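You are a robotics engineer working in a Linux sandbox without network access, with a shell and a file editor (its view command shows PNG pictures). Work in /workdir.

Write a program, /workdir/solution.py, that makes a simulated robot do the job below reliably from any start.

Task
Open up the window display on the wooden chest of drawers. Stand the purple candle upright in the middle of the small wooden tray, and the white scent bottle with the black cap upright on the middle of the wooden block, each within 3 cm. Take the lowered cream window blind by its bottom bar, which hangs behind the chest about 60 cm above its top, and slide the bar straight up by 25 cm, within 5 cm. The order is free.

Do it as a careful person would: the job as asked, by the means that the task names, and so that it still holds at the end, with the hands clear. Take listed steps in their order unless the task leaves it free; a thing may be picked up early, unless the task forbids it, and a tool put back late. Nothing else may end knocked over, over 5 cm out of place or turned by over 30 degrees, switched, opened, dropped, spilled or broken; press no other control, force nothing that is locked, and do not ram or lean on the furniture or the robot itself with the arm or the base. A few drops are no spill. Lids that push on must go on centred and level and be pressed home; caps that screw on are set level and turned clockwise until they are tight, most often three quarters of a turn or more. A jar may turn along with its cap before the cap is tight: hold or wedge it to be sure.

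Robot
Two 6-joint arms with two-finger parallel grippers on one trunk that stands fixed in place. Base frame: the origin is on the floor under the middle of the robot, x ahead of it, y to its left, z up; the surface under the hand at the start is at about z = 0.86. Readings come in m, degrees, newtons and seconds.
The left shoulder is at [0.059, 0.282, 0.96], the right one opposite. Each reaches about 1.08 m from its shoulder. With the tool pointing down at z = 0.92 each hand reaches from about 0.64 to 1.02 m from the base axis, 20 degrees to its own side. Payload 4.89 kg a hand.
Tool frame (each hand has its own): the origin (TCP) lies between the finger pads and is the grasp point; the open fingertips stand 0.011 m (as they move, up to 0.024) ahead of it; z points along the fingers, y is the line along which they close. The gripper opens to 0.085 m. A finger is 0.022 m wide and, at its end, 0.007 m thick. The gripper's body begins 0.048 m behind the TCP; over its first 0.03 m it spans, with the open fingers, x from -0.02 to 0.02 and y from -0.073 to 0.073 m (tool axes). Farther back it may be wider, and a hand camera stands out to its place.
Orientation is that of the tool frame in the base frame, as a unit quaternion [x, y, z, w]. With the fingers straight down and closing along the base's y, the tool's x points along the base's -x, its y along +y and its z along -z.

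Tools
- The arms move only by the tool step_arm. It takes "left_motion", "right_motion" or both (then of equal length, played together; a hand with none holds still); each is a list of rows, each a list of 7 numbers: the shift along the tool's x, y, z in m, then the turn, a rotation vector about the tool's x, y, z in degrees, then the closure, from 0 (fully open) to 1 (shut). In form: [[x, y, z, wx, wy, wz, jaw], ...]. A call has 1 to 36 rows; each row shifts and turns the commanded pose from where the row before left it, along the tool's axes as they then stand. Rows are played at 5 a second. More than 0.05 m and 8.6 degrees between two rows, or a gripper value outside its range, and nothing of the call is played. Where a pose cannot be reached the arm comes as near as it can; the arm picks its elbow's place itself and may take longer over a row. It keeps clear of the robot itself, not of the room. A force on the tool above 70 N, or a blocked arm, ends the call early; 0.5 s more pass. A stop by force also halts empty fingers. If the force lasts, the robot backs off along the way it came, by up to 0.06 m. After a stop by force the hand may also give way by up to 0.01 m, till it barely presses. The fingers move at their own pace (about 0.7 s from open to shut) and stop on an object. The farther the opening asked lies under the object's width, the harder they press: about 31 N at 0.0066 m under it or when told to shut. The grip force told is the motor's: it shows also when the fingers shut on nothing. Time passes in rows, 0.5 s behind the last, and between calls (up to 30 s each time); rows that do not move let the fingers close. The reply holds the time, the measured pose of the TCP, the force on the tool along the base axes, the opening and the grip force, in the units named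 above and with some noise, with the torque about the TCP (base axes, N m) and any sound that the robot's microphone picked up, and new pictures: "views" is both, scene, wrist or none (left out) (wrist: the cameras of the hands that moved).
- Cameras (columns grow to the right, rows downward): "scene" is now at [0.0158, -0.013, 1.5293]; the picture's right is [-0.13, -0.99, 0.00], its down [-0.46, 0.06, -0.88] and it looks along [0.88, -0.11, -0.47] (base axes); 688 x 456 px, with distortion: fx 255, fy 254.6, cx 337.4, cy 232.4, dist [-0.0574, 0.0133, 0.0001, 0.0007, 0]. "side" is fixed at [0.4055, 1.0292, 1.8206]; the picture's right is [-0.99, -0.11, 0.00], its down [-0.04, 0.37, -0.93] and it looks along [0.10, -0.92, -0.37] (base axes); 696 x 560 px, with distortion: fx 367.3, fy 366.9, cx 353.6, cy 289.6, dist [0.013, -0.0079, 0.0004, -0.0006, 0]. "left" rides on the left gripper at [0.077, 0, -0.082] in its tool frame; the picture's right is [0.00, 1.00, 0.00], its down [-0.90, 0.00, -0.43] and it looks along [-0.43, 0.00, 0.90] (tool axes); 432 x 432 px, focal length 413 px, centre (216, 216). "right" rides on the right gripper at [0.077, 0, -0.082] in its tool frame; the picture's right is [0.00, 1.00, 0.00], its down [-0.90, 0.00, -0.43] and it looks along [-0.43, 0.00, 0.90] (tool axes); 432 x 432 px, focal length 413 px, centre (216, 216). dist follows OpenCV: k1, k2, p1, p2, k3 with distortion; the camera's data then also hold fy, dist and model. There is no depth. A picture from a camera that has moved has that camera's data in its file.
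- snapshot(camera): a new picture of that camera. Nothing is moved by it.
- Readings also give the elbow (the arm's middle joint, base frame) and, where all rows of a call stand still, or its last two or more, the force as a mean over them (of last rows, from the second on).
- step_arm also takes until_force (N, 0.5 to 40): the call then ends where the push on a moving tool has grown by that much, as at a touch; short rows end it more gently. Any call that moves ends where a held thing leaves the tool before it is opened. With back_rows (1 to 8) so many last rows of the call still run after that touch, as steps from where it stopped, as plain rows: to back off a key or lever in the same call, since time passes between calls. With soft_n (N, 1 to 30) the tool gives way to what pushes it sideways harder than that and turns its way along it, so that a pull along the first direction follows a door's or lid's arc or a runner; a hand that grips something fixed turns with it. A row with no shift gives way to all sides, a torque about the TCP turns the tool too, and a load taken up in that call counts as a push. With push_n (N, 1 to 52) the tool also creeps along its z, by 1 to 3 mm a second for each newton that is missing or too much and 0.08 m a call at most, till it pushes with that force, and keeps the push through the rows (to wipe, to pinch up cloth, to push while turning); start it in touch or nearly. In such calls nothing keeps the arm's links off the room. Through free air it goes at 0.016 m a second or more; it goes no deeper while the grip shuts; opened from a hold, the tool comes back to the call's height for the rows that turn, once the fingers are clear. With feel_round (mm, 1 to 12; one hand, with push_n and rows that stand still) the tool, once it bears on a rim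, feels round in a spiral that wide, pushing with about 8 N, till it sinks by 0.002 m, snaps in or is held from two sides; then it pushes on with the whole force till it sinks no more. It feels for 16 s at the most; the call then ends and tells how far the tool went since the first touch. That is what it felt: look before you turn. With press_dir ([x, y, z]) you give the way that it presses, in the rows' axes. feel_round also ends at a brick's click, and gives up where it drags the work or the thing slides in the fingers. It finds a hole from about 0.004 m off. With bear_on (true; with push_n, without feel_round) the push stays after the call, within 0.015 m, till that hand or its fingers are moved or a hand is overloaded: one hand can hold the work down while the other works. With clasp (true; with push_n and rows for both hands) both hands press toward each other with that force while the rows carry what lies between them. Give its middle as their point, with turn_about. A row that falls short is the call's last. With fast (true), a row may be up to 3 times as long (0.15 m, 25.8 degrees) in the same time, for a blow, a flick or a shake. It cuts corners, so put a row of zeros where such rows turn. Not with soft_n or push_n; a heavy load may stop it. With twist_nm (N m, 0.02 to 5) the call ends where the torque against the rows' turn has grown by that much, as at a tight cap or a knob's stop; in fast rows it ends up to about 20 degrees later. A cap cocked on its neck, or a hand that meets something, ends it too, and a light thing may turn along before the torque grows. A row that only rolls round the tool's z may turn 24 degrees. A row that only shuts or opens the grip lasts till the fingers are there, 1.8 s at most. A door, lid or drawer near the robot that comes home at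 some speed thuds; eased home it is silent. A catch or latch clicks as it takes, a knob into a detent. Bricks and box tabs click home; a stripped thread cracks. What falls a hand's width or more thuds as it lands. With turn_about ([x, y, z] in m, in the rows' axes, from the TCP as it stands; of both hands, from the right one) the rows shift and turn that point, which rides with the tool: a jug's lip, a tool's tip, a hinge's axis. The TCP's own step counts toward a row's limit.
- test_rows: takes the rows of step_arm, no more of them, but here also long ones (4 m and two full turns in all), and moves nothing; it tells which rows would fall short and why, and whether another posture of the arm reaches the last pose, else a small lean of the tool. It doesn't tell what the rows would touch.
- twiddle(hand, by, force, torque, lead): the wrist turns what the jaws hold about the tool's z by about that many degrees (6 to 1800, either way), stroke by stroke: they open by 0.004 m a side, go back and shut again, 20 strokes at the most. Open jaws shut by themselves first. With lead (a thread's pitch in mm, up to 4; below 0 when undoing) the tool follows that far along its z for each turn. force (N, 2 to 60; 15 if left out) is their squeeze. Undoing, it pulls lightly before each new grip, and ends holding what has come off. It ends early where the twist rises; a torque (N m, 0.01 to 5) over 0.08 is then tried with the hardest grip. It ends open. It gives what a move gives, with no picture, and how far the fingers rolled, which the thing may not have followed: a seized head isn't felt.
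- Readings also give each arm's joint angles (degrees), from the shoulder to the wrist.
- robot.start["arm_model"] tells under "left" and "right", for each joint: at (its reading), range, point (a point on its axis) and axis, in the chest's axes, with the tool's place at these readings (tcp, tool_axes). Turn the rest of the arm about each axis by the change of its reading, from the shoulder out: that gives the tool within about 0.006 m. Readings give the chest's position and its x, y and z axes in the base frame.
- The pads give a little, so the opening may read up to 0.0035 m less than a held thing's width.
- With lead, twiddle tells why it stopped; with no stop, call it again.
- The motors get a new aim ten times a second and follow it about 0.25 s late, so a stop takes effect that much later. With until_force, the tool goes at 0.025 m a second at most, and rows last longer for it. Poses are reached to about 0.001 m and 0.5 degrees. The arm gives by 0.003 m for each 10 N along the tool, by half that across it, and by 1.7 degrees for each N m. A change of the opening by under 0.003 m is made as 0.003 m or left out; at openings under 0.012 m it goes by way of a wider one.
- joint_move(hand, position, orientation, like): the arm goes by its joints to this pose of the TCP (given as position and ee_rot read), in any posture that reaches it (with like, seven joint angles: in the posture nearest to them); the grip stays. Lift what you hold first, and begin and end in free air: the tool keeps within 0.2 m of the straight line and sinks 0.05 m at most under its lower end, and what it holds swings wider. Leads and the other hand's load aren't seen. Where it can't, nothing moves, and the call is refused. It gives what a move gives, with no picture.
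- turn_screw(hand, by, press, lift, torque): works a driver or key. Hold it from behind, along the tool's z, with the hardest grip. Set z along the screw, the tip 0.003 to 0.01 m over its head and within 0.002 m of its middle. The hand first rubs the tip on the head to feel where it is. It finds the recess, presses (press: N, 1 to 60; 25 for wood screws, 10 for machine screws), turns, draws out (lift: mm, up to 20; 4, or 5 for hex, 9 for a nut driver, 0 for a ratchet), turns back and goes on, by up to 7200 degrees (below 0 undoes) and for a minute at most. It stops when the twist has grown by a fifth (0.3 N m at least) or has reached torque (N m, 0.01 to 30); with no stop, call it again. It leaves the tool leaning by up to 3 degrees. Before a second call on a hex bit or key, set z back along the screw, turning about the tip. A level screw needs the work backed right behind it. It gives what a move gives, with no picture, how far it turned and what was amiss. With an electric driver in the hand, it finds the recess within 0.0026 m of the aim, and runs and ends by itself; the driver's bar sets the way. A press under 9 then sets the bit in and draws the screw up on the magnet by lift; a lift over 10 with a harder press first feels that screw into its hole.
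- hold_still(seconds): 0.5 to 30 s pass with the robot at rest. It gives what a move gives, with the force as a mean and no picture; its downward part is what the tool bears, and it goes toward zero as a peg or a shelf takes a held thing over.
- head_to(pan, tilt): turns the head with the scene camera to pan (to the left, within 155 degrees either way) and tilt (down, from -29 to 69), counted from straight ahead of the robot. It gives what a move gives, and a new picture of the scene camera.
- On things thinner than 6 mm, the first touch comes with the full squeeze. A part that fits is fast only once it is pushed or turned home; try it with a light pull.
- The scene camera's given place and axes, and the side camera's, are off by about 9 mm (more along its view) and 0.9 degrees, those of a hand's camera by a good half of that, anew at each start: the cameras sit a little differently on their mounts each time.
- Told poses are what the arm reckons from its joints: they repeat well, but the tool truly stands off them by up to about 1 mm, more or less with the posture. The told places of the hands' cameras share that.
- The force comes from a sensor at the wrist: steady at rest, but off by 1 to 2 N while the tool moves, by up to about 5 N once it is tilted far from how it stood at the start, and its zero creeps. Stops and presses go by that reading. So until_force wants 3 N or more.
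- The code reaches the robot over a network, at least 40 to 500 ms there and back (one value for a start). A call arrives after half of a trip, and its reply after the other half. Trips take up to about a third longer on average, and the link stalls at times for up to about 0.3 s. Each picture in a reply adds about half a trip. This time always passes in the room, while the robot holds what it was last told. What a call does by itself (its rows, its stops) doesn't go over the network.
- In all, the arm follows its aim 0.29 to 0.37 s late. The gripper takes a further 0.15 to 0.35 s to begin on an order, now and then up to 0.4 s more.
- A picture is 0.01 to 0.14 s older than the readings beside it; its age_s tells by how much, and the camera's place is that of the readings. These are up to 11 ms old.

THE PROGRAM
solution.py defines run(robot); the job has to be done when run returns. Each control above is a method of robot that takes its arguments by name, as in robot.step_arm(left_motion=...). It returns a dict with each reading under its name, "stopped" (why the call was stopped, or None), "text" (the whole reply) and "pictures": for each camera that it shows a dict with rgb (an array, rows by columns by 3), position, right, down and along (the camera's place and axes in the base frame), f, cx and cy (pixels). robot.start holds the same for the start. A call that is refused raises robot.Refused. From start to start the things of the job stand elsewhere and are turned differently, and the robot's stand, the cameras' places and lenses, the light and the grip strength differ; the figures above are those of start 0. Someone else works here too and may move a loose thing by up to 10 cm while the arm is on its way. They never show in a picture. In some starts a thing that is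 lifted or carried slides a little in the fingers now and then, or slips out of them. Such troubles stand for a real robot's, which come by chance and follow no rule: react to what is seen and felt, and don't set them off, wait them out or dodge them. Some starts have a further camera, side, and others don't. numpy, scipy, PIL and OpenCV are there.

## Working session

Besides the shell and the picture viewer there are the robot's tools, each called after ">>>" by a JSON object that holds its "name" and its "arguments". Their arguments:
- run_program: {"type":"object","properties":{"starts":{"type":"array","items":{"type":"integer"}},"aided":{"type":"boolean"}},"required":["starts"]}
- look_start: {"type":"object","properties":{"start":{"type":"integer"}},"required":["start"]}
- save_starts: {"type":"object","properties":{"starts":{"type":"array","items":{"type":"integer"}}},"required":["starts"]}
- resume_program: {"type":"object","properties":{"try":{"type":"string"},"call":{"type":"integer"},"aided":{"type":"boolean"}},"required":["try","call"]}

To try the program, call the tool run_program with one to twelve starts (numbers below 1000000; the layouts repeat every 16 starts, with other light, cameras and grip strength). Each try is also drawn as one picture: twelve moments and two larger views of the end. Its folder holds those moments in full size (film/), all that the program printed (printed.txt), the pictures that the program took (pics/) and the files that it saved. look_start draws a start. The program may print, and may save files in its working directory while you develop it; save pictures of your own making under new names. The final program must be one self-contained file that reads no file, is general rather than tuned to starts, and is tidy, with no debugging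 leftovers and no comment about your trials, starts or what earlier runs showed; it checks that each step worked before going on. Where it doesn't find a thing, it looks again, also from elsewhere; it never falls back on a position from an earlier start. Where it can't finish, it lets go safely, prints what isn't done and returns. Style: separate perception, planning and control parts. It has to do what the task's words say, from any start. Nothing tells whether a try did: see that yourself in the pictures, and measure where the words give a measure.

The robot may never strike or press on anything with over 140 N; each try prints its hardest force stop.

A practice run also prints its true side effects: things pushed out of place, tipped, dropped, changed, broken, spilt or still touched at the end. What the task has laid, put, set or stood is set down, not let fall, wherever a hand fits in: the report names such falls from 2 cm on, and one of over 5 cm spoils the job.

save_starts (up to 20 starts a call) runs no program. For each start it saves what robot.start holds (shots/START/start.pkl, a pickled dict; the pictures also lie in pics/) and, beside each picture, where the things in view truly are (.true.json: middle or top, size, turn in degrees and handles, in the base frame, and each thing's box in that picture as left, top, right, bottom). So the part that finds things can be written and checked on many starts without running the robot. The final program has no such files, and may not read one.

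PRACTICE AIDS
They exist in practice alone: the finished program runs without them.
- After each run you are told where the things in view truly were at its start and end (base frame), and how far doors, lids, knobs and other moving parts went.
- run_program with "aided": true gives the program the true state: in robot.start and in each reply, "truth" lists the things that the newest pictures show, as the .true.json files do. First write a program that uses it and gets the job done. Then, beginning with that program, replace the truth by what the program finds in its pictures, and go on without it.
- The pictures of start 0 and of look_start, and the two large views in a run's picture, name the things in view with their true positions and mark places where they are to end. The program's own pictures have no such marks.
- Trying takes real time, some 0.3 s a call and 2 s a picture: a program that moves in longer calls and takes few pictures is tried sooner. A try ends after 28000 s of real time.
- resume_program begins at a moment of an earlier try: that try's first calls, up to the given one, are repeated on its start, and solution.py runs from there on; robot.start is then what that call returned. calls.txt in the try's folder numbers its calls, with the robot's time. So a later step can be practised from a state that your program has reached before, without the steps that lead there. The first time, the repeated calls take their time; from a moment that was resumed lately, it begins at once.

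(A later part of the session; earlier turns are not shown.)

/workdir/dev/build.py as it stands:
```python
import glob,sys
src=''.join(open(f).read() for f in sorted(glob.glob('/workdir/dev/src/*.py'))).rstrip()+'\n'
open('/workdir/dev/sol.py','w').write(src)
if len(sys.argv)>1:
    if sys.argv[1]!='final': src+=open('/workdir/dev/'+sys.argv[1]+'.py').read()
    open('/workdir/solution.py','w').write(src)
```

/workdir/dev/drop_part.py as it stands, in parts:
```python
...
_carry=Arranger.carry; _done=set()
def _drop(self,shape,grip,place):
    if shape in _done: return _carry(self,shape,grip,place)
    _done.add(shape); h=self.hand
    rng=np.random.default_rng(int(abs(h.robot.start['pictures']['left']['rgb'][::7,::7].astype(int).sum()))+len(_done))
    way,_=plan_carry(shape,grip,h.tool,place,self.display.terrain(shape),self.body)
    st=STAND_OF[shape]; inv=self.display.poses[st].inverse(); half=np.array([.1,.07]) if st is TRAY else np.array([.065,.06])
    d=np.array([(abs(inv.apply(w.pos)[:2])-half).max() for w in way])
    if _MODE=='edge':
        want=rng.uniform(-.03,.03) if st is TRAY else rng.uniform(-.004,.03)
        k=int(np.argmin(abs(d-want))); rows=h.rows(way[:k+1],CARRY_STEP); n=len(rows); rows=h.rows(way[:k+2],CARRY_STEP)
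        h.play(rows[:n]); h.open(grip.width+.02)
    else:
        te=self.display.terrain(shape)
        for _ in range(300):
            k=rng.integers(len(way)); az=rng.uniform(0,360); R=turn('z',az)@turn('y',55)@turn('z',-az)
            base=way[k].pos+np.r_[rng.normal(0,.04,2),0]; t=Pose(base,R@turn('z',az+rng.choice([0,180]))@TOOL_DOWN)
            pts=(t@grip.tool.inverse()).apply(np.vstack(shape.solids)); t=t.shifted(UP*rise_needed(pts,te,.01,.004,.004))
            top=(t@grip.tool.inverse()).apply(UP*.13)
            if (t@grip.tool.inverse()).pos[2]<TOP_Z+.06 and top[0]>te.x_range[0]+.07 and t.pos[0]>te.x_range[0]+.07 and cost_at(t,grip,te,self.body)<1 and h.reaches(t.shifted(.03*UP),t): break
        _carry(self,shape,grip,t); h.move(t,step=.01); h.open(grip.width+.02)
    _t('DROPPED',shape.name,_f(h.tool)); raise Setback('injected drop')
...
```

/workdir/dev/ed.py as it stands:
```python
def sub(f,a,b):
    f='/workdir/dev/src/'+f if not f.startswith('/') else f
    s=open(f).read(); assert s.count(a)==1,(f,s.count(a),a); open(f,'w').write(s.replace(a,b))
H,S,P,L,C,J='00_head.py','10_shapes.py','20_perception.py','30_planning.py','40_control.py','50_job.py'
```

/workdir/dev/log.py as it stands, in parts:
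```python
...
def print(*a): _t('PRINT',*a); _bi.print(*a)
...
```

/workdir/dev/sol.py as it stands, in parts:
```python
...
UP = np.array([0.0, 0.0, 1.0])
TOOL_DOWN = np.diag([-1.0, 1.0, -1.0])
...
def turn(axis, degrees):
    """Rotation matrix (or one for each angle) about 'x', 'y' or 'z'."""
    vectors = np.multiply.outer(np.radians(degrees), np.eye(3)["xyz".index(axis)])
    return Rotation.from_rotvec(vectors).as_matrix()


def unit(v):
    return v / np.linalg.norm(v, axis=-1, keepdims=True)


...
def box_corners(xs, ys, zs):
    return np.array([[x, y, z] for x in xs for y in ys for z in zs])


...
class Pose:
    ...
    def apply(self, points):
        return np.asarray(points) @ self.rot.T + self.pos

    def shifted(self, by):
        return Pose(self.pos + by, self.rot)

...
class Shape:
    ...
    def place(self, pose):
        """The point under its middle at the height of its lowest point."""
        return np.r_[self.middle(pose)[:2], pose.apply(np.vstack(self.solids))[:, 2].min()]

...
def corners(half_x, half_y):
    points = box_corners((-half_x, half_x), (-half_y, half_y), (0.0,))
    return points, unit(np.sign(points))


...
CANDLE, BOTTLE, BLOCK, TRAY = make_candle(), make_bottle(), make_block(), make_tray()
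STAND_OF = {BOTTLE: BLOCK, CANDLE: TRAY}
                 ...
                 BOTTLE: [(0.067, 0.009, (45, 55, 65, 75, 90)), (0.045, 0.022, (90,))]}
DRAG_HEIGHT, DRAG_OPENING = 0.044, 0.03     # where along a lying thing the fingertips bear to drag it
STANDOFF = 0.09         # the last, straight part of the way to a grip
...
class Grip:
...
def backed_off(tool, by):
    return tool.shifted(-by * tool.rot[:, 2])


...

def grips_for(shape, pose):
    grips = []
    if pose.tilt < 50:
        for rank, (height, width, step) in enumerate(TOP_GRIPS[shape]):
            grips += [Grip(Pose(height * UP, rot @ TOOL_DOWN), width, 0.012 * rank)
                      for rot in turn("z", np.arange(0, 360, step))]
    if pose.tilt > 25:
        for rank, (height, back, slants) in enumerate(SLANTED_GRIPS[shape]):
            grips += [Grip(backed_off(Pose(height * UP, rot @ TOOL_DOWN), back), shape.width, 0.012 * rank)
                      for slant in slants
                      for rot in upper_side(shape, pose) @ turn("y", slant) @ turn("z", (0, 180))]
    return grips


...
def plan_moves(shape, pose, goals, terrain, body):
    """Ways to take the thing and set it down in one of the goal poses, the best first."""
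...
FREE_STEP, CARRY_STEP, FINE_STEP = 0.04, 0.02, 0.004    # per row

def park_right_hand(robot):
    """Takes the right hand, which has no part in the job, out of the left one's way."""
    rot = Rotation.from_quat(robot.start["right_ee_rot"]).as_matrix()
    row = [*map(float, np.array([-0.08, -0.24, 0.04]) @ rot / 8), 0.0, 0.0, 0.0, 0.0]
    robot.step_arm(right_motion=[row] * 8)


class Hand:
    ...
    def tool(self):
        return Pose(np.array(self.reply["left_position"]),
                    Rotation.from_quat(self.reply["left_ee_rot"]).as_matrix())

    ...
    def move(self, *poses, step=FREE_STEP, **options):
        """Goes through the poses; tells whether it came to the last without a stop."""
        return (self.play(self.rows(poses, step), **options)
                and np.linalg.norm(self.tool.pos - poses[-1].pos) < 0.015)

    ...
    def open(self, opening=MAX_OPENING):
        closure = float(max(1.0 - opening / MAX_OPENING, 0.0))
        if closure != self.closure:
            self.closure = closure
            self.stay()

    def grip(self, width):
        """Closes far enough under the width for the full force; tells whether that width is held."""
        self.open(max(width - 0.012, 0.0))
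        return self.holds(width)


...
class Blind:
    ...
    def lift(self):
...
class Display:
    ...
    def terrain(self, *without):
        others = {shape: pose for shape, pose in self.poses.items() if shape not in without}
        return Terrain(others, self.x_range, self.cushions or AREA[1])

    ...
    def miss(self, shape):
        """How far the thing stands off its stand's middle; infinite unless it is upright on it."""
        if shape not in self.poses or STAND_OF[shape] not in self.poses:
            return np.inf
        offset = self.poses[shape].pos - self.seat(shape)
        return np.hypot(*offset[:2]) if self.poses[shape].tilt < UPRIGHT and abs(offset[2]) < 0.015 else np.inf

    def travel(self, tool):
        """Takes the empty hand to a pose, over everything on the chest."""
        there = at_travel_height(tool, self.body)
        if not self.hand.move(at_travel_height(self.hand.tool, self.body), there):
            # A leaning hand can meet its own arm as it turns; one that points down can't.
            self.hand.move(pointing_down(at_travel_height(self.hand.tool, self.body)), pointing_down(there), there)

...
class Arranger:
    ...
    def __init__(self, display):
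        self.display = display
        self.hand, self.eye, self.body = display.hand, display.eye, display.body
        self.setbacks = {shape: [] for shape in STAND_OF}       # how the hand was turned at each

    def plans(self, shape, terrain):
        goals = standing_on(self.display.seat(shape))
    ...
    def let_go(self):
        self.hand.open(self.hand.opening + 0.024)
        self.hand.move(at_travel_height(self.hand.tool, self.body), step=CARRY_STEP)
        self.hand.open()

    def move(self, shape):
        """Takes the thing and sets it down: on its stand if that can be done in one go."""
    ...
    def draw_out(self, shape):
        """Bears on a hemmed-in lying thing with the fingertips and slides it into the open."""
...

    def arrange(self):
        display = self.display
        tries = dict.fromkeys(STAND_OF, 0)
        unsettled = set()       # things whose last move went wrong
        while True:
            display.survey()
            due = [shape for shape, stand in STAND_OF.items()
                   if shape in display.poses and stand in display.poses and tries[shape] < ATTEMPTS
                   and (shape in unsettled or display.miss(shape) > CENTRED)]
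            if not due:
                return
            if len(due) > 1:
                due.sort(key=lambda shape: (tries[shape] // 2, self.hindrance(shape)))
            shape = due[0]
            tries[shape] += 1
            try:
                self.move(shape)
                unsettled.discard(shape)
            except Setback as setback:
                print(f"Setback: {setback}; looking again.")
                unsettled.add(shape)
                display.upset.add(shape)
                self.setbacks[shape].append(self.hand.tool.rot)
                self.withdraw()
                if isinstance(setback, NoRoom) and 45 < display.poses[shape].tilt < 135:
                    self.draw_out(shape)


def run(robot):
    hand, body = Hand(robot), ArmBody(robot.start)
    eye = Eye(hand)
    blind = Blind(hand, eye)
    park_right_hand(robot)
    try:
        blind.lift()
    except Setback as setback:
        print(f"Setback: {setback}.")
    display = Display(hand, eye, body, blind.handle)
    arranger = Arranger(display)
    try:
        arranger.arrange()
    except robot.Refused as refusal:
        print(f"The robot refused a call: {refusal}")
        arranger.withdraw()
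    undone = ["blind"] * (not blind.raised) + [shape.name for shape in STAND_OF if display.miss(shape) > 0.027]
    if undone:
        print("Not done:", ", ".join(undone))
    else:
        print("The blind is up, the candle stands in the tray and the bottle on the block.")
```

>>> {"name": "run_program", "arguments": {"starts": [56,57,58,59,60,61,62,63,64,65,66,67], "aided": true}}

```text
start 56: the program ran to its end; ended at 144 s after 63 calls; force stops 0; side effects: none; picture: runs/015_start56/film.png
truly, at the start (base frame, m): scented candle middle [0.369, 0.408, 0.902], turned 26.0 degrees; day report tray middle [0.588, 0.34, 0.872], turned 90.0 degrees; sealed scent bottle middle [0.367, 0.18, 0.925], turned 146.0 degrees; wooden riser block middle [0.594, 0.116, 0.905], turned 2.0 degrees; right window blind bar middle [0.669, 0.25, 1.485], slid to 0.0 (shut 0.0, open 0.875); scatter cushion middle [0.468, -0.219, 0.918]
truly, at the end (base frame, m): scented candle middle [0.585, 0.339, 0.906], turned -49.0 degrees; day report tray middle [0.588, 0.34, 0.872], turned 90.0 degrees; sealed scent bottle middle [0.594, 0.116, 1.015], turned 180.0 degrees; wooden riser block middle [0.594, 0.116, 0.905], turned 2.0 degrees; right window blind bar middle [0.669, 0.25, 1.736], slid to 0.2516 (shut 0.0, open 0.875)
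truly, parts that move: right window blind bar slides from 0 (shut) to 875 (open) mm: 0 at the start, 0 to 251.6 on the way, 251.6 at the end; knee s drawer slides from 0 (shut) to 296 (open) mm: 0 at the start, 0 to 0 on the way, 0 at the end; ankle s drawer slides from 0 (shut) to 296 (open) mm: 0 at the start, 0 to 0 on the way, 0 at the end; wool s drawer slides from 0 (shut) to 296 (open) mm: 0 at the start, 0 to 0 on the way, 0 at the end
The blind is up, the candle stands in the tray and the bottle on the block.

start 57: the program ran to its end; ended at 141 s after 63 calls; force stops 0; side effects: none; picture: runs/015_start57/film.png
truly, at the start (base frame, m): scented candle middle [0.392, 0.402, 0.902], turned 140.0 degrees; day report tray middle [0.57, 0.271, 0.872], turned -93.0 degrees; sealed scent bottle middle [0.338, 0.149, 0.925], turned 16.0 degrees; wooden riser block middle [0.487, 0.044, 0.905], turned 15.0 degrees; right window blind bar middle [0.669, 0.25, 1.485], slid to 0.0 (shut 0.0, open 0.875); scatter cushion middle [0.468, -0.219, 0.918]
truly, at the end (base frame, m): scented candle middle [0.569, 0.273, 0.906], turned 72.0 degrees; day report tray middle [0.57, 0.271, 0.872], turned -93.0 degrees; sealed scent bottle middle [0.487, 0.045, 1.015], turned 0.0 degrees; wooden riser block middle [0.487, 0.044, 0.905], turned 15.0 degrees; right window blind bar middle [0.669, 0.25, 1.737], slid to 0.2524 (shut 0.0, open 0.875)
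truly, parts that move: right window blind bar slides from 0 (shut) to 875 (open) mm: 0 at the start, 0 to 252.4 on the way, 252.4 at the end; knee s drawer slides from 0 (shut) to 296 (open) mm: 0 at the start, 0 to 0 on the way, 0 at the end; ankle s drawer slides from 0 (shut) to 296 (open) mm: 0 at the start, 0 to 0 on the way, 0 at the end; knee m drawer slides from 0 (shut) to 296 (open) mm: 0 at the start, 0 to 0 on the way, 0 at the end; wool s drawer slides from 0 (shut) to 296 (open) mm: 0 at the start, 0 to 0 on the way, 0 at the end; wool m drawer slides from 0 (shut) to 296 (open) mm: 0 at the start, 0 to 0 on the way, 0 at the end
The blind is up, the candle stands in the tray and the bottle on the block.

start 58: the program ran to its end; ended at 148 s after 64 calls; force stops 0; side effects: none; picture: runs/015_start58/film.png
truly, at the start (base frame, m): scented candle middle [0.393, 0.345, 0.902], turned -115.0 degrees; day report tray middle [0.605, 0.339, 0.872], turned 93.0 degrees; sealed scent bottle middle [0.437, -0.001, 0.925], turned 41.0 degrees; wooden riser block middle [0.635, 0.124, 0.905], turned 26.0 degrees; right window blind bar middle [0.719, 0.25, 1.485], slid to 0.0 (shut 0.0, open 0.875); scatter cushion middle [0.518, -0.219, 0.918]
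truly, at the end (base frame, m): scented candle middle [0.605, 0.343, 0.906], turned -111.0 degrees; day report tray middle [0.605, 0.339, 0.872], turned 93.0 degrees; sealed scent bottle middle [0.638, 0.126, 1.015], turned 0.0 degrees; wooden riser block middle [0.635, 0.124, 0.905], turned 26.0 degrees; right window blind bar middle [0.719, 0.25, 1.737], slid to 0.2524 (shut 0.0, open 0.875)
truly, parts that move: right window blind bar slides from 0 (shut) to 875 (open) mm: 0 at the start, 0 to 252.4 on the way, 252.4 at the end; knee s drawer slides from 0 (shut) to 296 (open) mm: 0 at the start, 0 to 0 on the way, 0 at the end; wool s drawer slides from 0 (shut) to 296 (open) mm: 0 at the start, 0 to 0 on the way, 0 at the end; ankle s drawer slides from 0 (shut) to 296 (open) mm: 0 at the start, 0 to 0 on the way, 0 at the end; knee m drawer slides from 0 (shut) to 296 (open) mm: 0 at the start, 0 to 0 on the way, 0 at the end; sport s drawer slides from 0 (shut) to 296 (open) mm: 0 at the start, 0 to 0 on the way, 0 at the end; wool m drawer slides from 0 (shut) to 296 (open) mm: 0 at the start, 0 to 0 on the way, 0 at the end
The blind is up, the candle stands in the tray and the bottle on the block.

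start 59: the program ran to its end; ended at 148 s after 64 calls; force stops 0; side effects: none; picture: runs/015_start59/film.png
truly, at the start (base frame, m): scented candle middle [0.346, 0.248, 0.902], turned 93.0 degrees; day report tray middle [0.537, 0.292, 0.872], turned 62.0 degrees; sealed scent bottle middle [0.341, 0.024, 0.925], turned -6.0 degrees; wooden riser block middle [0.457, 0.068, 0.905], turned 0.0 degrees; right window blind bar middle [0.669, 0.25, 1.485], slid to 0.0 (shut 0.0, open 0.875); scatter cushion middle [0.468, -0.219, 0.918]
truly, at the end (base frame, m): scented candle middle [0.54, 0.292, 0.906], turned 88.0 degrees; day report tray middle [0.537, 0.292, 0.872], turned 62.0 degrees; sealed scent bottle middle [0.46, 0.068, 1.015], turned -1.0 degrees; wooden riser block middle [0.457, 0.068, 0.905], turned 0.0 degrees; right window blind bar middle [0.669, 0.25, 1.739], slid to 0.2539 (shut 0.0, open 0.875)
truly, parts that move: right window blind bar slides from 0 (shut) to 875 (open) mm: 0 at the start, 0 to 253.9 on the way, 253.9 at the end; knee s drawer slides from 0 (shut) to 296 (open) mm: 0 at the start, 0 to 0 on the way, 0 at the end; wool s drawer slides from 0 (shut) to 296 (open) mm: 0 at the start, 0 to 0 on the way, 0 at the end; knee m drawer slides from 0 (shut) to 296 (open) mm: 0 at the start, 0 to 0 on the way, 0 at the end; sport s drawer slides from 0 (shut) to 296 (open) mm: 0 at the start, 0 to 0 on the way, 0 at the end; wool m drawer slides from 0 (shut) to 296 (open) mm: 0 at the start, 0 to 0 on the way, 0 at the end
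The blind is up, the candle stands in the tray and the bottle on the block.

start 60: the program ran to its end; ended at 139 s after 64 calls; force stops 0; side effects: none; picture: runs/015_start60/film.png
truly, at the start (base frame, m): scented candle middle [0.415, 0.335, 0.902], turned -170.0 degrees; day report tray middle [0.596, 0.274, 0.872], turned -110.0 degrees; sealed scent bottle middle [0.347, 0.084, 0.925], turned 26.0 degrees; wooden riser block middle [0.616, 0.029, 0.905], turned 68.0 degrees; right window blind bar middle [0.669, 0.2, 1.485], slid to 0.0 (shut 0.0, open 0.875); scatter cushion middle [0.468, -0.269, 0.918]; scatter cushion middle [0.468, 0.571, 0.918]
truly, at the end (base frame, m): scented candle middle [0.592, 0.276, 0.906], turned 148.0 degrees; day report tray middle [0.596, 0.274, 0.872], turned -110.0 degrees; sealed scent bottle middle [0.613, 0.029, 1.015], turned 0.0 degrees; wooden riser block middle [0.616, 0.029, 0.905], turned 68.0 degrees; right window blind bar middle [0.669, 0.2, 1.735], slid to 0.2506 (shut 0.0, open 0.875); scatter cushion middle [0.468, -0.269, 0.918]
truly, parts that move: right window blind bar slides from 0 (shut) to 875 (open) mm: 0 at the start, 0 to 250.6 on the way, 250.6 at the end; knee s drawer slides from 0 (shut) to 296 (open) mm: 0 at the start, 0 to 0 on the way, 0 at the end; wool s drawer slides from 0 (shut) to 296 (open) mm: 0 at the start, 0 to 0 on the way, 0 at the end; knee m drawer slides from 0 (shut) to 296 (open) mm: 0 at the start, 0 to 0 on the way, 0 at the end; wool m drawer slides from 0 (shut) to 296 (open) mm: 0 at the start, 0 to 0 on the way, 0 at the end
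The blind is up, the candle stands in the tray and the bottle on the block.

start 61: the program ran to its end; ended at 260 s after 115 calls; force stops 0; side effects: none; picture: runs/015_start61/film.png
truly, at the start (base frame, m): scented candle middle [0.426, 0.108, 0.902], turned -10.0 degrees; day report tray middle [0.601, 0.223, 0.872], turned 168.0 degrees; sealed scent bottle middle [0.397, 0.001, 0.925], turned 141.0 degrees; wooden riser block middle [0.614, 0.035, 0.905], turned 2.0 degrees; right window blind bar middle [0.719, 0.25, 1.485], slid to 0.0 (shut 0.0, open 0.875); scatter cushion middle [0.518, -0.219, 0.918]
truly, at the end (base frame, m): scented candle middle [0.601, 0.222, 0.906], turned 5.0 degrees; day report tray middle [0.601, 0.223, 0.872], turned 168.0 degrees; sealed scent bottle middle [0.615, 0.032, 1.015], turned 90.0 degrees; wooden riser block middle [0.614, 0.035, 0.905], turned 2.0 degrees; right window blind bar middle [0.719, 0.25, 1.736], slid to 0.2512 (shut 0.0, open 0.875)
truly, parts that move: right window blind bar slides from 0 (shut) to 875 (open) mm: 0 at the start, 0 to 251.2 on the way, 251.2 at the end; knee s drawer slides from 0 (shut) to 296 (open) mm: 0 at the start, 0 to 0 on the way, 0 at the end; wool s drawer slides from 0 (shut) to 296 (open) mm: 0 at the start, 0 to 0 on the way, 0 at the end; wool m drawer slides from 0 (shut) to 296 (open) mm: 0 at the start, 0 to 0 on the way, 0 at the end; sport s drawer slides from 0 (shut) to 296 (open) mm: 0 at the start, 0 to 0 on the way, 0 at the end
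Setback: the bottle slipped out; looking again.
The blind is up, the candle stands in the tray and the bottle on the block.

start 62: the program ran to its end; ended at 140 s after 63 calls; force stops 0; side effects: none; picture: runs/015_start62/film.png
truly, at the start (base frame, m): scented candle middle [0.435, 0.371, 0.902], turned 62.0 degrees; day report tray middle [0.646, 0.286, 0.872], turned 90.0 degrees; sealed scent bottle middle [0.459, 0.203, 0.925], turned 40.0 degrees; wooden riser block middle [0.657, 0.081, 0.905], turned 10.0 degrees; right window blind bar middle [0.769, 0.3, 1.485], slid to 0.0 (shut 0.0, open 0.875); scatter cushion middle [0.568, -0.169, 0.918]
truly, at the end (base frame, m): scented candle middle [0.645, 0.286, 0.906], turned 61.0 degrees; day report tray middle [0.646, 0.286, 0.872], turned 90.0 degrees; sealed scent bottle middle [0.66, 0.083, 1.015], turned 0.0 degrees; wooden riser block middle [0.657, 0.081, 0.905], turned 10.0 degrees; right window blind bar middle [0.769, 0.3, 1.737], slid to 0.2527 (shut 0.0, open 0.875)
truly, parts that move: right window blind bar slides from 0 (shut) to 875 (open) mm: 0 at the start, 0 to 252.7 on the way, 252.7 at the end; knee s drawer slides from 0 (shut) to 296 (open) mm: 0 at the start, 0 to 0 on the way, 0 at the end; wool s drawer slides from 0 (shut) to 296 (open) mm: 0 at the start, 0 to 0 on the way, 0 at the end; knee m drawer slides from 0 (shut) to 296 (open) mm: 0 at the start, 0 to 0 on the way, 0 at the end; ankle s drawer slides from 0 (shut) to 296 (open) mm: 0 at the start, 0 to 0 on the way, 0 at the end; wool m drawer slides from 0 (shut) to 296 (open) mm: 0 at the start, 0 to 0 on the way, 0 at the end
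The blind is up, the candle stands in the tray and the bottle on the block.

start 63: the program ran to its end; ended at 138 s after 64 calls; force stops 0; side effects: none; picture: runs/015_start63/film.png
truly, at the start (base frame, m): scented candle middle [0.541, 0.374, 0.902], turned -173.0 degrees; day report tray middle [0.681, 0.34, 0.872], turned 90.0 degrees; sealed scent bottle middle [0.377, 0.073, 0.925], turned -93.0 degrees; wooden riser block middle [0.606, 0.062, 0.905], turned 85.0 degrees; right window blind bar middle [0.719, 0.25, 1.485], slid to 0.0 (shut 0.0, open 0.875); scatter cushion middle [0.518, -0.219, 0.918]
truly, at the end (base frame, m): scented candle middle [0.679, 0.339, 0.906], turned -175.0 degrees; day report tray middle [0.681, 0.34, 0.872], turned 90.0 degrees; sealed scent bottle middle [0.605, 0.061, 1.015], turned -90.0 degrees; wooden riser block middle [0.606, 0.062, 0.905], turned 85.0 degrees; right window blind bar middle [0.719, 0.25, 1.736], slid to 0.2509 (shut 0.0, open 0.875)
truly, parts that move: right window blind bar slides from 0 (shut) to 875 (open) mm: 0 at the start, 0 to 250.9 on the way, 250.9 at the end; knee s drawer slides from 0 (shut) to 296 (open) mm: 0 at the start, 0 to 0 on the way, 0 at the end; ankle s drawer slides from 0 (shut) to 296 (open) mm: 0 at the start, 0 to 0 on the way, 0 at the end; wool s drawer slides from 0 (shut) to 296 (open) mm: 0 at the start, 0 to 0 on the way, 0 at the end; wool m drawer slides from 0 (shut) to 296 (open) mm: 0 at the start, 0 to 0 on the way, 0 at the end; sport s drawer slides from 0 (shut) to 296 (open) mm: 0 at the start, 0 to 0 on the way, 0 at the end
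The blind is up, the candle stands in the tray and the bottle on the block.

start 64: the program ran to its end; ended at 141 s after 63 calls; force stops 0; side effects: none; picture: runs/015_start64/film.png
truly, at the start (base frame, m): scented candle middle [0.454, 0.333, 0.902], turned 16.0 degrees; day report tray middle [0.636, 0.242, 0.872], turned 156.0 degrees; sealed scent bottle middle [0.385, 0.129, 0.925], turned -32.0 degrees; wooden riser block middle [0.641, 0.035, 0.905], turned -118.0 degrees; right window blind bar middle [0.719, 0.25, 1.485], slid to 0.0 (shut 0.0, open 0.875); scatter cushion middle [0.518, -0.219, 0.918]
truly, at the end (base frame, m): scented candle middle [0.635, 0.242, 0.906], turned 50.0 degrees; day report tray middle [0.636, 0.242, 0.872], turned 156.0 degrees; sealed scent bottle middle [0.64, 0.036, 1.015], turned 0.0 degrees; wooden riser block middle [0.641, 0.035, 0.905], turned -118.0 degrees; right window blind bar middle [0.719, 0.25, 1.736], slid to 0.2515 (shut 0.0, open 0.875)
truly, parts that move: right window blind bar slides from 0 (shut) to 875 (open) mm: 0 at the start, 0 to 251.5 on the way, 251.5 at the end; knee s drawer slides from 0 (shut) to 296 (open) mm: 0 at the start, 0 to 0 on the way, 0 at the end; wool s drawer slides from 0 (shut) to 296 (open) mm: 0 at the start, 0 to 0 on the way, 0 at the end; ankle s drawer slides from 0 (shut) to 296 (open) mm: 0 at the start, 0 to 0 on the way, 0 at the end; wool m drawer slides from 0 (shut) to 296 (open) mm: 0 at the start, 0 to 0 on the way, 0 at the end
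The blind is up, the candle stands in the tray and the bottle on the block.

start 65: the program ran to its end; ended at 152 s after 64 calls; force stops 0; side effects: none; picture: runs/015_start65/film.png
truly, at the start (base frame, m): scented candle middle [0.424, 0.391, 0.902], turned 81.0 degrees; day report tray middle [0.638, 0.382, 0.872], turned 174.0 degrees; sealed scent bottle middle [0.386, 0.27, 0.925], turned -8.0 degrees; wooden riser block middle [0.436, 0.084, 0.905], turned 101.0 degrees; right window blind bar middle [0.719, 0.3, 1.485], slid to 0.0 (shut 0.0, open 0.875); scatter cushion middle [0.518, -0.169, 0.918]
truly, at the end (base frame, m): scented candle middle [0.642, 0.379, 0.906], turned 101.0 degrees; day report tray middle [0.638, 0.382, 0.872], turned 174.0 degrees; sealed scent bottle middle [0.438, 0.082, 1.015], turned 0.0 degrees; wooden riser block middle [0.436, 0.084, 0.905], turned 101.0 degrees; right window blind bar middle [0.719, 0.3, 1.739], slid to 0.2547 (shut 0.0, open 0.875)
truly, parts that move: right window blind bar slides from 0 (shut) to 875 (open) mm: 0 at the start, 0 to 254.7 on the way, 254.7 at the end; knee s drawer slides from 0 (shut) to 296 (open) mm: 0 at the start, 0 to 0 on the way, 0 at the end; wool s drawer slides from 0 (shut) to 296 (open) mm: 0 at the start, 0 to 0 on the way, 0 at the end; knee m drawer slides from 0 (shut) to 296 (open) mm: 0 at the start, 0 to 0 on the way, 0 at the end; sport s drawer slides from 0 (shut) to 296 (open) mm: 0 at the start, 0 to 0 on the way, 0 at the end
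The blind is up, the candle stands in the tray and the bottle on the block.

start 66: the program ran to its end; ended at 136 s after 63 calls; force stops 0; side effects: none; picture: runs/015_start66/film.png
truly, at the start (base frame, m): scented candle middle [0.515, 0.324, 0.902], turned 9.0 degrees; day report tray middle [0.69, 0.327, 0.872], turned 97.0 degrees; sealed scent bottle middle [0.474, 0.132, 0.925], turned 56.0 degrees; wooden riser block middle [0.674, 0.136, 0.905], turned 92.0 degrees; right window blind bar middle [0.769, 0.3, 1.485], slid to 0.0 (shut 0.0, open 0.875); scatter cushion middle [0.568, -0.169, 0.918]
truly, at the end (base frame, m): scented candle middle [0.689, 0.327, 0.906], turned 6.0 degrees; day report tray middle [0.69, 0.327, 0.872], turned 97.0 degrees; sealed scent bottle middle [0.673, 0.138, 1.015], turned 89.0 degrees; wooden riser block middle [0.674, 0.136, 0.905], turned 92.0 degrees; right window blind bar middle [0.769, 0.3, 1.738], slid to 0.2527 (shut 0.0, open 0.875)
truly, parts that move: right window blind bar slides from 0 (shut) to 875 (open) mm: 0 at the start, 0 to 252.7 on the way, 252.7 at the end; knee s drawer slides from 0 (shut) to 296 (open) mm: 0 at the start, 0 to 0 on the way, 0 at the end; wool s drawer slides from 0 (shut) to 296 (open) mm: 0 at the start, 0 to 0 on the way, 0 at the end; sport s drawer slides from 0 (shut) to 296 (open) mm: 0 at the start, 0 to 0 on the way, 0 at the end
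The blind is up, the candle stands in the tray and the bottle on the block.

start 67: the program ran to its end; ended at 148 s after 63 calls; force stops 0; side effects: none; picture: runs/015_start67/film.png
truly, at the start (base frame, m): scented candle middle [0.37, 0.284, 0.902], turned -78.0 degrees; day report tray middle [0.64, 0.324, 0.872], turned 11.0 degrees; sealed scent bottle middle [0.484, 0.283, 0.925], turned -11.0 degrees; wooden riser block middle [0.533, 0.123, 0.905], turned 20.0 degrees; right window blind bar middle [0.719, 0.25, 1.485], slid to 0.0 (shut 0.0, open 0.875); scatter cushion middle [0.518, -0.219, 0.918]
truly, at the end (base frame, m): scented candle middle [0.637, 0.325, 0.906], turned -73.0 degrees; day report tray middle [0.64, 0.324, 0.872], turned 11.0 degrees; sealed scent bottle middle [0.529, 0.124, 1.015], turned 0.0 degrees; wooden riser block middle [0.533, 0.123, 0.905], turned 20.0 degrees; right window blind bar middle [0.719, 0.25, 1.734], slid to 0.2495 (shut 0.0, open 0.875)
truly, parts that move: right window blind bar slides from 0 (shut) to 875 (open) mm: 0 at the start, 0 to 249.5 on the way, 249.5 at the end; knee s drawer slides from 0 (shut) to 296 (open) mm: 0 at the start, 0 to 0 on the way, 0 at the end; wool s drawer slides from 0 (shut) to 296 (open) mm: 0 at the start, 0 to 0 on the way, 0 at the end; knee m drawer slides from 0 (shut) to 296 (open) mm: 0 at the start, 0 to 0 on the way, 0 at the end
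The blind is up, the candle stands in the tray and the bottle on the block.
```

```bash
cd /workdir && cp -r dev/src dev/src_v5 && cd dev && python3 - <<'E'
from ed import *
sub(L,'''def grips_for(shape, pose):
    grips = []
''','''def grips_for(shape, pose):
    if shape is TRAY:
        return [Grip(Pose(point, rot @ TOOL_DOWN), TRAY_WALL, 0.0)
                for point in TRAY_GRIPS for rot in turn("z", (0, 180))]
    grips = []
''')
sub(L,'''DRAG_HEIGHT, DRAG_OPENING''','''# Grips on the tray's long walls, near the corners.
TRAY_GRIPS, TRAY_WALL = box_corners((-0.07, 0.07), (-0.068, 0.068), (0.033,)), 0.004
DRAG_HEIGHT, DRAG_OPENING''')
sub(J,'''        self.setbacks = {shape: [] for shape in STAND_OF}       # how the hand was turned at each
''','''        self.setbacks = {shape: [] for shape in STAND_OF}       # how the hand was turned at each
        self.tray_home = None       # where the tray stood before the first setback
''')
sub(J,'''    def arrange(self):
        display = self.display
''','''    def stand_things(self):
        display = self.display
''')
sub(J,'''                self.setbacks[shape].append(self.hand.tool.rot)
''','''                self.setbacks[shape].append(self.hand.tool.rot)
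                self.tray_home = self.tray_home or display.poses.get(TRAY)
''')
sub(J,'''                    self.draw_out(shape)

''','''                    self.draw_out(shape)

    def tray_goal(self):
        """Where the tray belongs if a falling thing has pushed it well out of place, else None."""
        pose, home = self.display.poses.get(TRAY), self.tray_home
        if pose is None or home is None:
            return None
        turned = (home.yaw - pose.yaw + 90) % 180 - 90
        in_place = np.linalg.norm(home.pos - pose.pos) < 0.033 and abs(turned) < 22
        return None if in_place else Pose(home.pos, turn("z", turned) @ pose.rot)

    def slide_tray(self, goal):
        display, hand = self.display, self.hand
        for plan in plan_moves(TRAY, display.poses[TRAY], [goal], display.terrain(TRAY), self.body)[:1]:
            display.travel(plan.pick)
            hand.open(plan.grip.opening)
            if (hand.move(backed_off(plan.pick, 0.04), step=CARRY_STEP)
                    and hand.move(plan.pick, until_force=6.0) and hand.grip(plan.grip.width)):
                hand.move(plan.place, until_force=15.0)
            self.let_go()

    def arrange(self):
        self.stand_things()
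        for _ in range(3):
            if self.tray_goal() is not None:
                self.slide_tray(self.tray_goal())
                self.stand_things()

''')
sub(J,'''    park_right_hand(robot)
    try:
        blind.lift()
    except Setback as setback:
        print(f"Setback: {setback}.")
''','''    try:
        park_right_hand(robot)
        blind.lift()
    except (Setback, robot.Refused) as trouble:
        print(f"The work on the blind ended early: {trouble}")
        hand.open()
''')
sub(J,'''    undone = ["blind"] * (not blind.raised) + [shape.name for shape in STAND_OF if display.miss(shape) > 0.027]
    if undone:
        print("Not done:", ", ".join(undone))
''','''    undone = [f"the {shape.name} doesn't stand on the middle of the {stand.name}"
              for shape, stand in STAND_OF.items() if display.miss(shape) > 0.027]
    if not blind.raised:
        undone.append("the blind isn't at its height")
    if arranger.tray_goal() is not None:
        undone.append("the tray is out of place")
    if undone:
        print(f"Not done: {'; '.join(undone)}.")
''')
s=open('drop_part.py').read()
s=s.replace("""    if _MODE=='edge':""","""    if _MODE=='push':
        if shape is BOTTLE: return _carry(self,shape,grip,place)
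        # shove the tray with the carried candle, then let the candle go
        t=h.tool.shifted(.006*UP); d=unit((place.pos-t.pos)*[1,1,0]); s=0
        while (abs(inv.apply(t.pos+d*s)[:2])-half).max()>.038: s+=.002
        h.move(t,t.shifted(d*(s+.05)),t.shifted(d*(s+.03)),step=.01); h.open(grip.width+.02)
    elif _MODE=='edge':""")
open('drop_part.py','w').write(s)
E
for m in edge tip push; do (cat log.py; sed "s/@MODE@/$m/" drop_part.py) > $m.py; done; cd ..; python3 dev/build.py push
```

```text
(no output)
```

>>> {"name": "run_program", "arguments": {"starts": [68,71,73,75], "aided": true}}

```text
start 68: the program ran to its end; ended at 278 s after 125 calls; force stops 0; side effects: none; picture: runs/016_start68/film.png
truly, at the start (base frame, m): scented candle middle [0.455, 0.297, 0.902], turned -160.0 degrees; day report tray middle [0.624, 0.307, 0.872], turned -3.0 degrees; sealed scent bottle middle [0.461, 0.158, 0.925], turned -152.0 degrees; wooden riser block middle [0.649, 0.108, 0.905], turned 16.0 degrees; right window blind bar middle [0.719, 0.25, 1.485], slid to 0.0 (shut 0.0, open 0.875); scatter cushion middle [0.518, -0.219, 0.918]
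truly, at the end (base frame, m): scented candle middle [0.624, 0.311, 0.906], turned -156.0 degrees; day report tray middle [0.623, 0.309, 0.872], turned -3.0 degrees; sealed scent bottle middle [0.651, 0.111, 1.015], turned 178.0 degrees; wooden riser block middle [0.649, 0.108, 0.905], turned 16.0 degrees; right window blind bar middle [0.719, 0.25, 1.738], slid to 0.2532 (shut 0.0, open 0.875); scatter cushion middle [0.518, 0.621, 0.918]
truly, parts that move: right window blind bar slides from 0 (shut) to 875 (open) mm: 0 at the start, 0 to 253.2 on the way, 253.2 at the end; knee s drawer slides from 0 (shut) to 296 (open) mm: 0 at the start, 0 to 0 on the way, 0 at the end; wool s drawer slides from 0 (shut) to 296 (open) mm: 0 at the start, 0 to 0 on the way, 0 at the end; knee m drawer slides from 0 (shut) to 296 (open) mm: 0 at the start, 0 to 0 on the way, 0 at the end; wool m drawer slides from 0 (shut) to 296 (open) mm: 0 at the start, 0 to 0 on the way, 0 at the end
Setback: injected drop; looking again.
The blind is up, the candle stands in the tray and the bottle on the block.

start 71: the program ran to its end; ended at 329 s after 150 calls; force stops 0; side effects: none; picture: runs/016_start71/film.png
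truly, at the start (base frame, m): scented candle middle [0.316, 0.238, 0.902], turned -101.0 degrees; day report tray middle [0.505, 0.315, 0.872], turned -77.0 degrees; sealed scent bottle middle [0.438, 0.085, 0.925], turned -179.0 degrees; wooden riser block middle [0.604, 0.042, 0.905], turned -17.0 degrees; right window blind bar middle [0.669, 0.25, 1.485], slid to 0.0 (shut 0.0, open 0.875); scatter cushion middle [0.468, -0.219, 0.918]
truly, at the end (base frame, m): scented candle middle [0.499, 0.317, 0.906], turned -121.0 degrees; day report tray middle [0.503, 0.319, 0.872], turned -79.0 degrees; sealed scent bottle middle [0.601, 0.04, 1.015], turned 179.0 degrees; wooden riser block middle [0.604, 0.042, 0.905], turned -17.0 degrees; right window blind bar middle [0.669, 0.25, 1.735], slid to 0.2503 (shut 0.0, open 0.875); scatter cushion middle [0.468, 0.621, 0.918]; knee s drawer middle [0.402, 0.361, 0.728], slid to 0.0 (shut 0.0, open 0.296)
truly, parts that move: right window blind bar slides from 0 (shut) to 875 (open) mm: 0 at the start, 0 to 250.3 on the way, 250.3 at the end; knee s drawer slides from 0 (shut) to 296 (open) mm: 0 at the start, 0 to 0 on the way, 0 at the end; wool s drawer slides from 0 (shut) to 296 (open) mm: 0 at the start, 0 to 0 on the way, 0 at the end; knee m drawer slides from 0 (shut) to 296 (open) mm: 0 at the start, 0 to 0 on the way, 0 at the end; wool m drawer slides from 0 (shut) to 296 (open) mm: 0 at the start, 0 to 0 on the way, 0 at the end; ankle s drawer slides from 0 (shut) to 296 (open) mm: 0 at the start, 0 to 0 on the way, 0 at the end; sport s drawer slides from 0 (shut) to 296 (open) mm: 0 at the start, 0 to 0 on the way, 0 at the end
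Setback: injected drop; looking again.
Setback: the candle slipped out; looking again.
The blind is up, the candle stands in the tray and the bottle on the block.

start 73: the program ran to its end; ended at 986 s after 360 calls; force stops 0; side effects: none; picture: runs/016_start73/film.png
truly, at the start (base frame, m): scented candle middle [0.392, 0.402, 0.902], turned 140.0 degrees; day report tray middle [0.57, 0.271, 0.872], turned -93.0 degrees; sealed scent bottle middle [0.338, 0.149, 0.925], turned 16.0 degrees; wooden riser block middle [0.487, 0.044, 0.905], turned 15.0 degrees; right window blind bar middle [0.669, 0.25, 1.485], slid to 0.0 (shut 0.0, open 0.875); scatter cushion middle [0.468, -0.219, 0.918]
truly, at the end (base frame, m): scented candle middle [0.597, 0.256, 0.906], turned 144.0 degrees; day report tray middle [0.597, 0.256, 0.872], turned -93.0 degrees; sealed scent bottle middle [0.487, 0.042, 1.015], turned 69.0 degrees; wooden riser block middle [0.487, 0.044, 0.905], turned 15.0 degrees; right window blind bar middle [0.669, 0.25, 1.737], slid to 0.2526 (shut 0.0, open 0.875); scatter cushion middle [0.468, 0.621, 0.918]; knee s drawer middle [0.402, 0.36, 0.728], slid to 0.0 (shut 0.0, open 0.296)
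truly, parts that move: right window blind bar slides from 0 (shut) to 875 (open) mm: 0 at the start, 0 to 252.6 on the way, 252.6 at the end; knee s drawer slides from 0 (shut) to 296 (open) mm: 0 at the start, 0 to 0 on the way, 0 at the end; ankle s drawer slides from 0 (shut) to 296 (open) mm: 0 at the start, 0 to 0 on the way, 0 at the end; knee m drawer slides from 0 (shut) to 296 (open) mm: 0 at the start, 0 to 0 on the way, 0 at the end; wool s drawer slides from 0 (shut) to 296 (open) mm: 0 at the start, 0 to 0 on the way, 0 at the end; wool m drawer slides from 0 (shut) to 296 (open) mm: 0 at the start, 0 to 0 on the way, 0 at the end
Setback: injected drop; looking again.
Setback: the bottle slipped out; looking again.
Setback: the bottle slipped out; looking again.
Setback: the hand has no room at the bottle; looking again.
Setback: the hand has no room at the bottle; looking again.
Setback: the hand has no room at the bottle; looking again.
Setback: the hand has no room at the bottle; looking again.
Setback: the hand has no room at the bottle; looking again.
Setback: the hand has no room at the bottle; looking again.
The blind is up, the candle stands in the tray and the bottle on the block.

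start 75: the program ran to its end; ended at 288 s after 129 calls; force stops 0; side effects: none; picture: runs/016_start75/film.png
truly, at the start (base frame, m): scented candle middle [0.346, 0.248, 0.902], turned 93.0 degrees; day report tray middle [0.537, 0.292, 0.872], turned 62.0 degrees; sealed scent bottle middle [0.341, 0.024, 0.925], turned -6.0 degrees; wooden riser block middle [0.457, 0.068, 0.905], turned 0.0 degrees; right window blind bar middle [0.669, 0.25, 1.485], slid to 0.0 (shut 0.0, open 0.875); scatter cushion middle [0.468, -0.219, 0.918]
truly, at the end (base frame, m): scented candle middle [0.559, 0.297, 0.906], turned 67.0 degrees; day report tray middle [0.561, 0.296, 0.872], turned 73.0 degrees; sealed scent bottle middle [0.455, 0.068, 1.015], turned 1.0 degrees; wooden riser block middle [0.457, 0.068, 0.905], turned 0.0 degrees; right window blind bar middle [0.669, 0.25, 1.736], slid to 0.2509 (shut 0.0, open 0.875); scatter cushion middle [0.468, 0.621, 0.918]
truly, parts that move: right window blind bar slides from 0 (shut) to 875 (open) mm: 0 at the start, 0 to 250.9 on the way, 250.9 at the end; knee s drawer slides from 0 (shut) to 296 (open) mm: 0 at the start, 0 to 0 on the way, 0 at the end; wool s drawer slides from 0 (shut) to 296 (open) mm: 0 at the start, 0 to 0 on the way, 0 at the end; knee m drawer slides from 0 (shut) to 296 (open) mm: 0 at the start, 0 to 0 on the way, 0 at the end; wool m drawer slides from 0 (shut) to 296 (open) mm: 0 at the start, 0 to 0 on the way, 0 at the end; sport s drawer slides from 0 (shut) to 296 (open) mm: 0 at the start, 0 to 0 on the way, 0 at the end
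Setback: injected drop; looking again.
Setback: the candle slipped out; looking again.
The blind is up, the candle stands in the tray and the bottle on the block.
```

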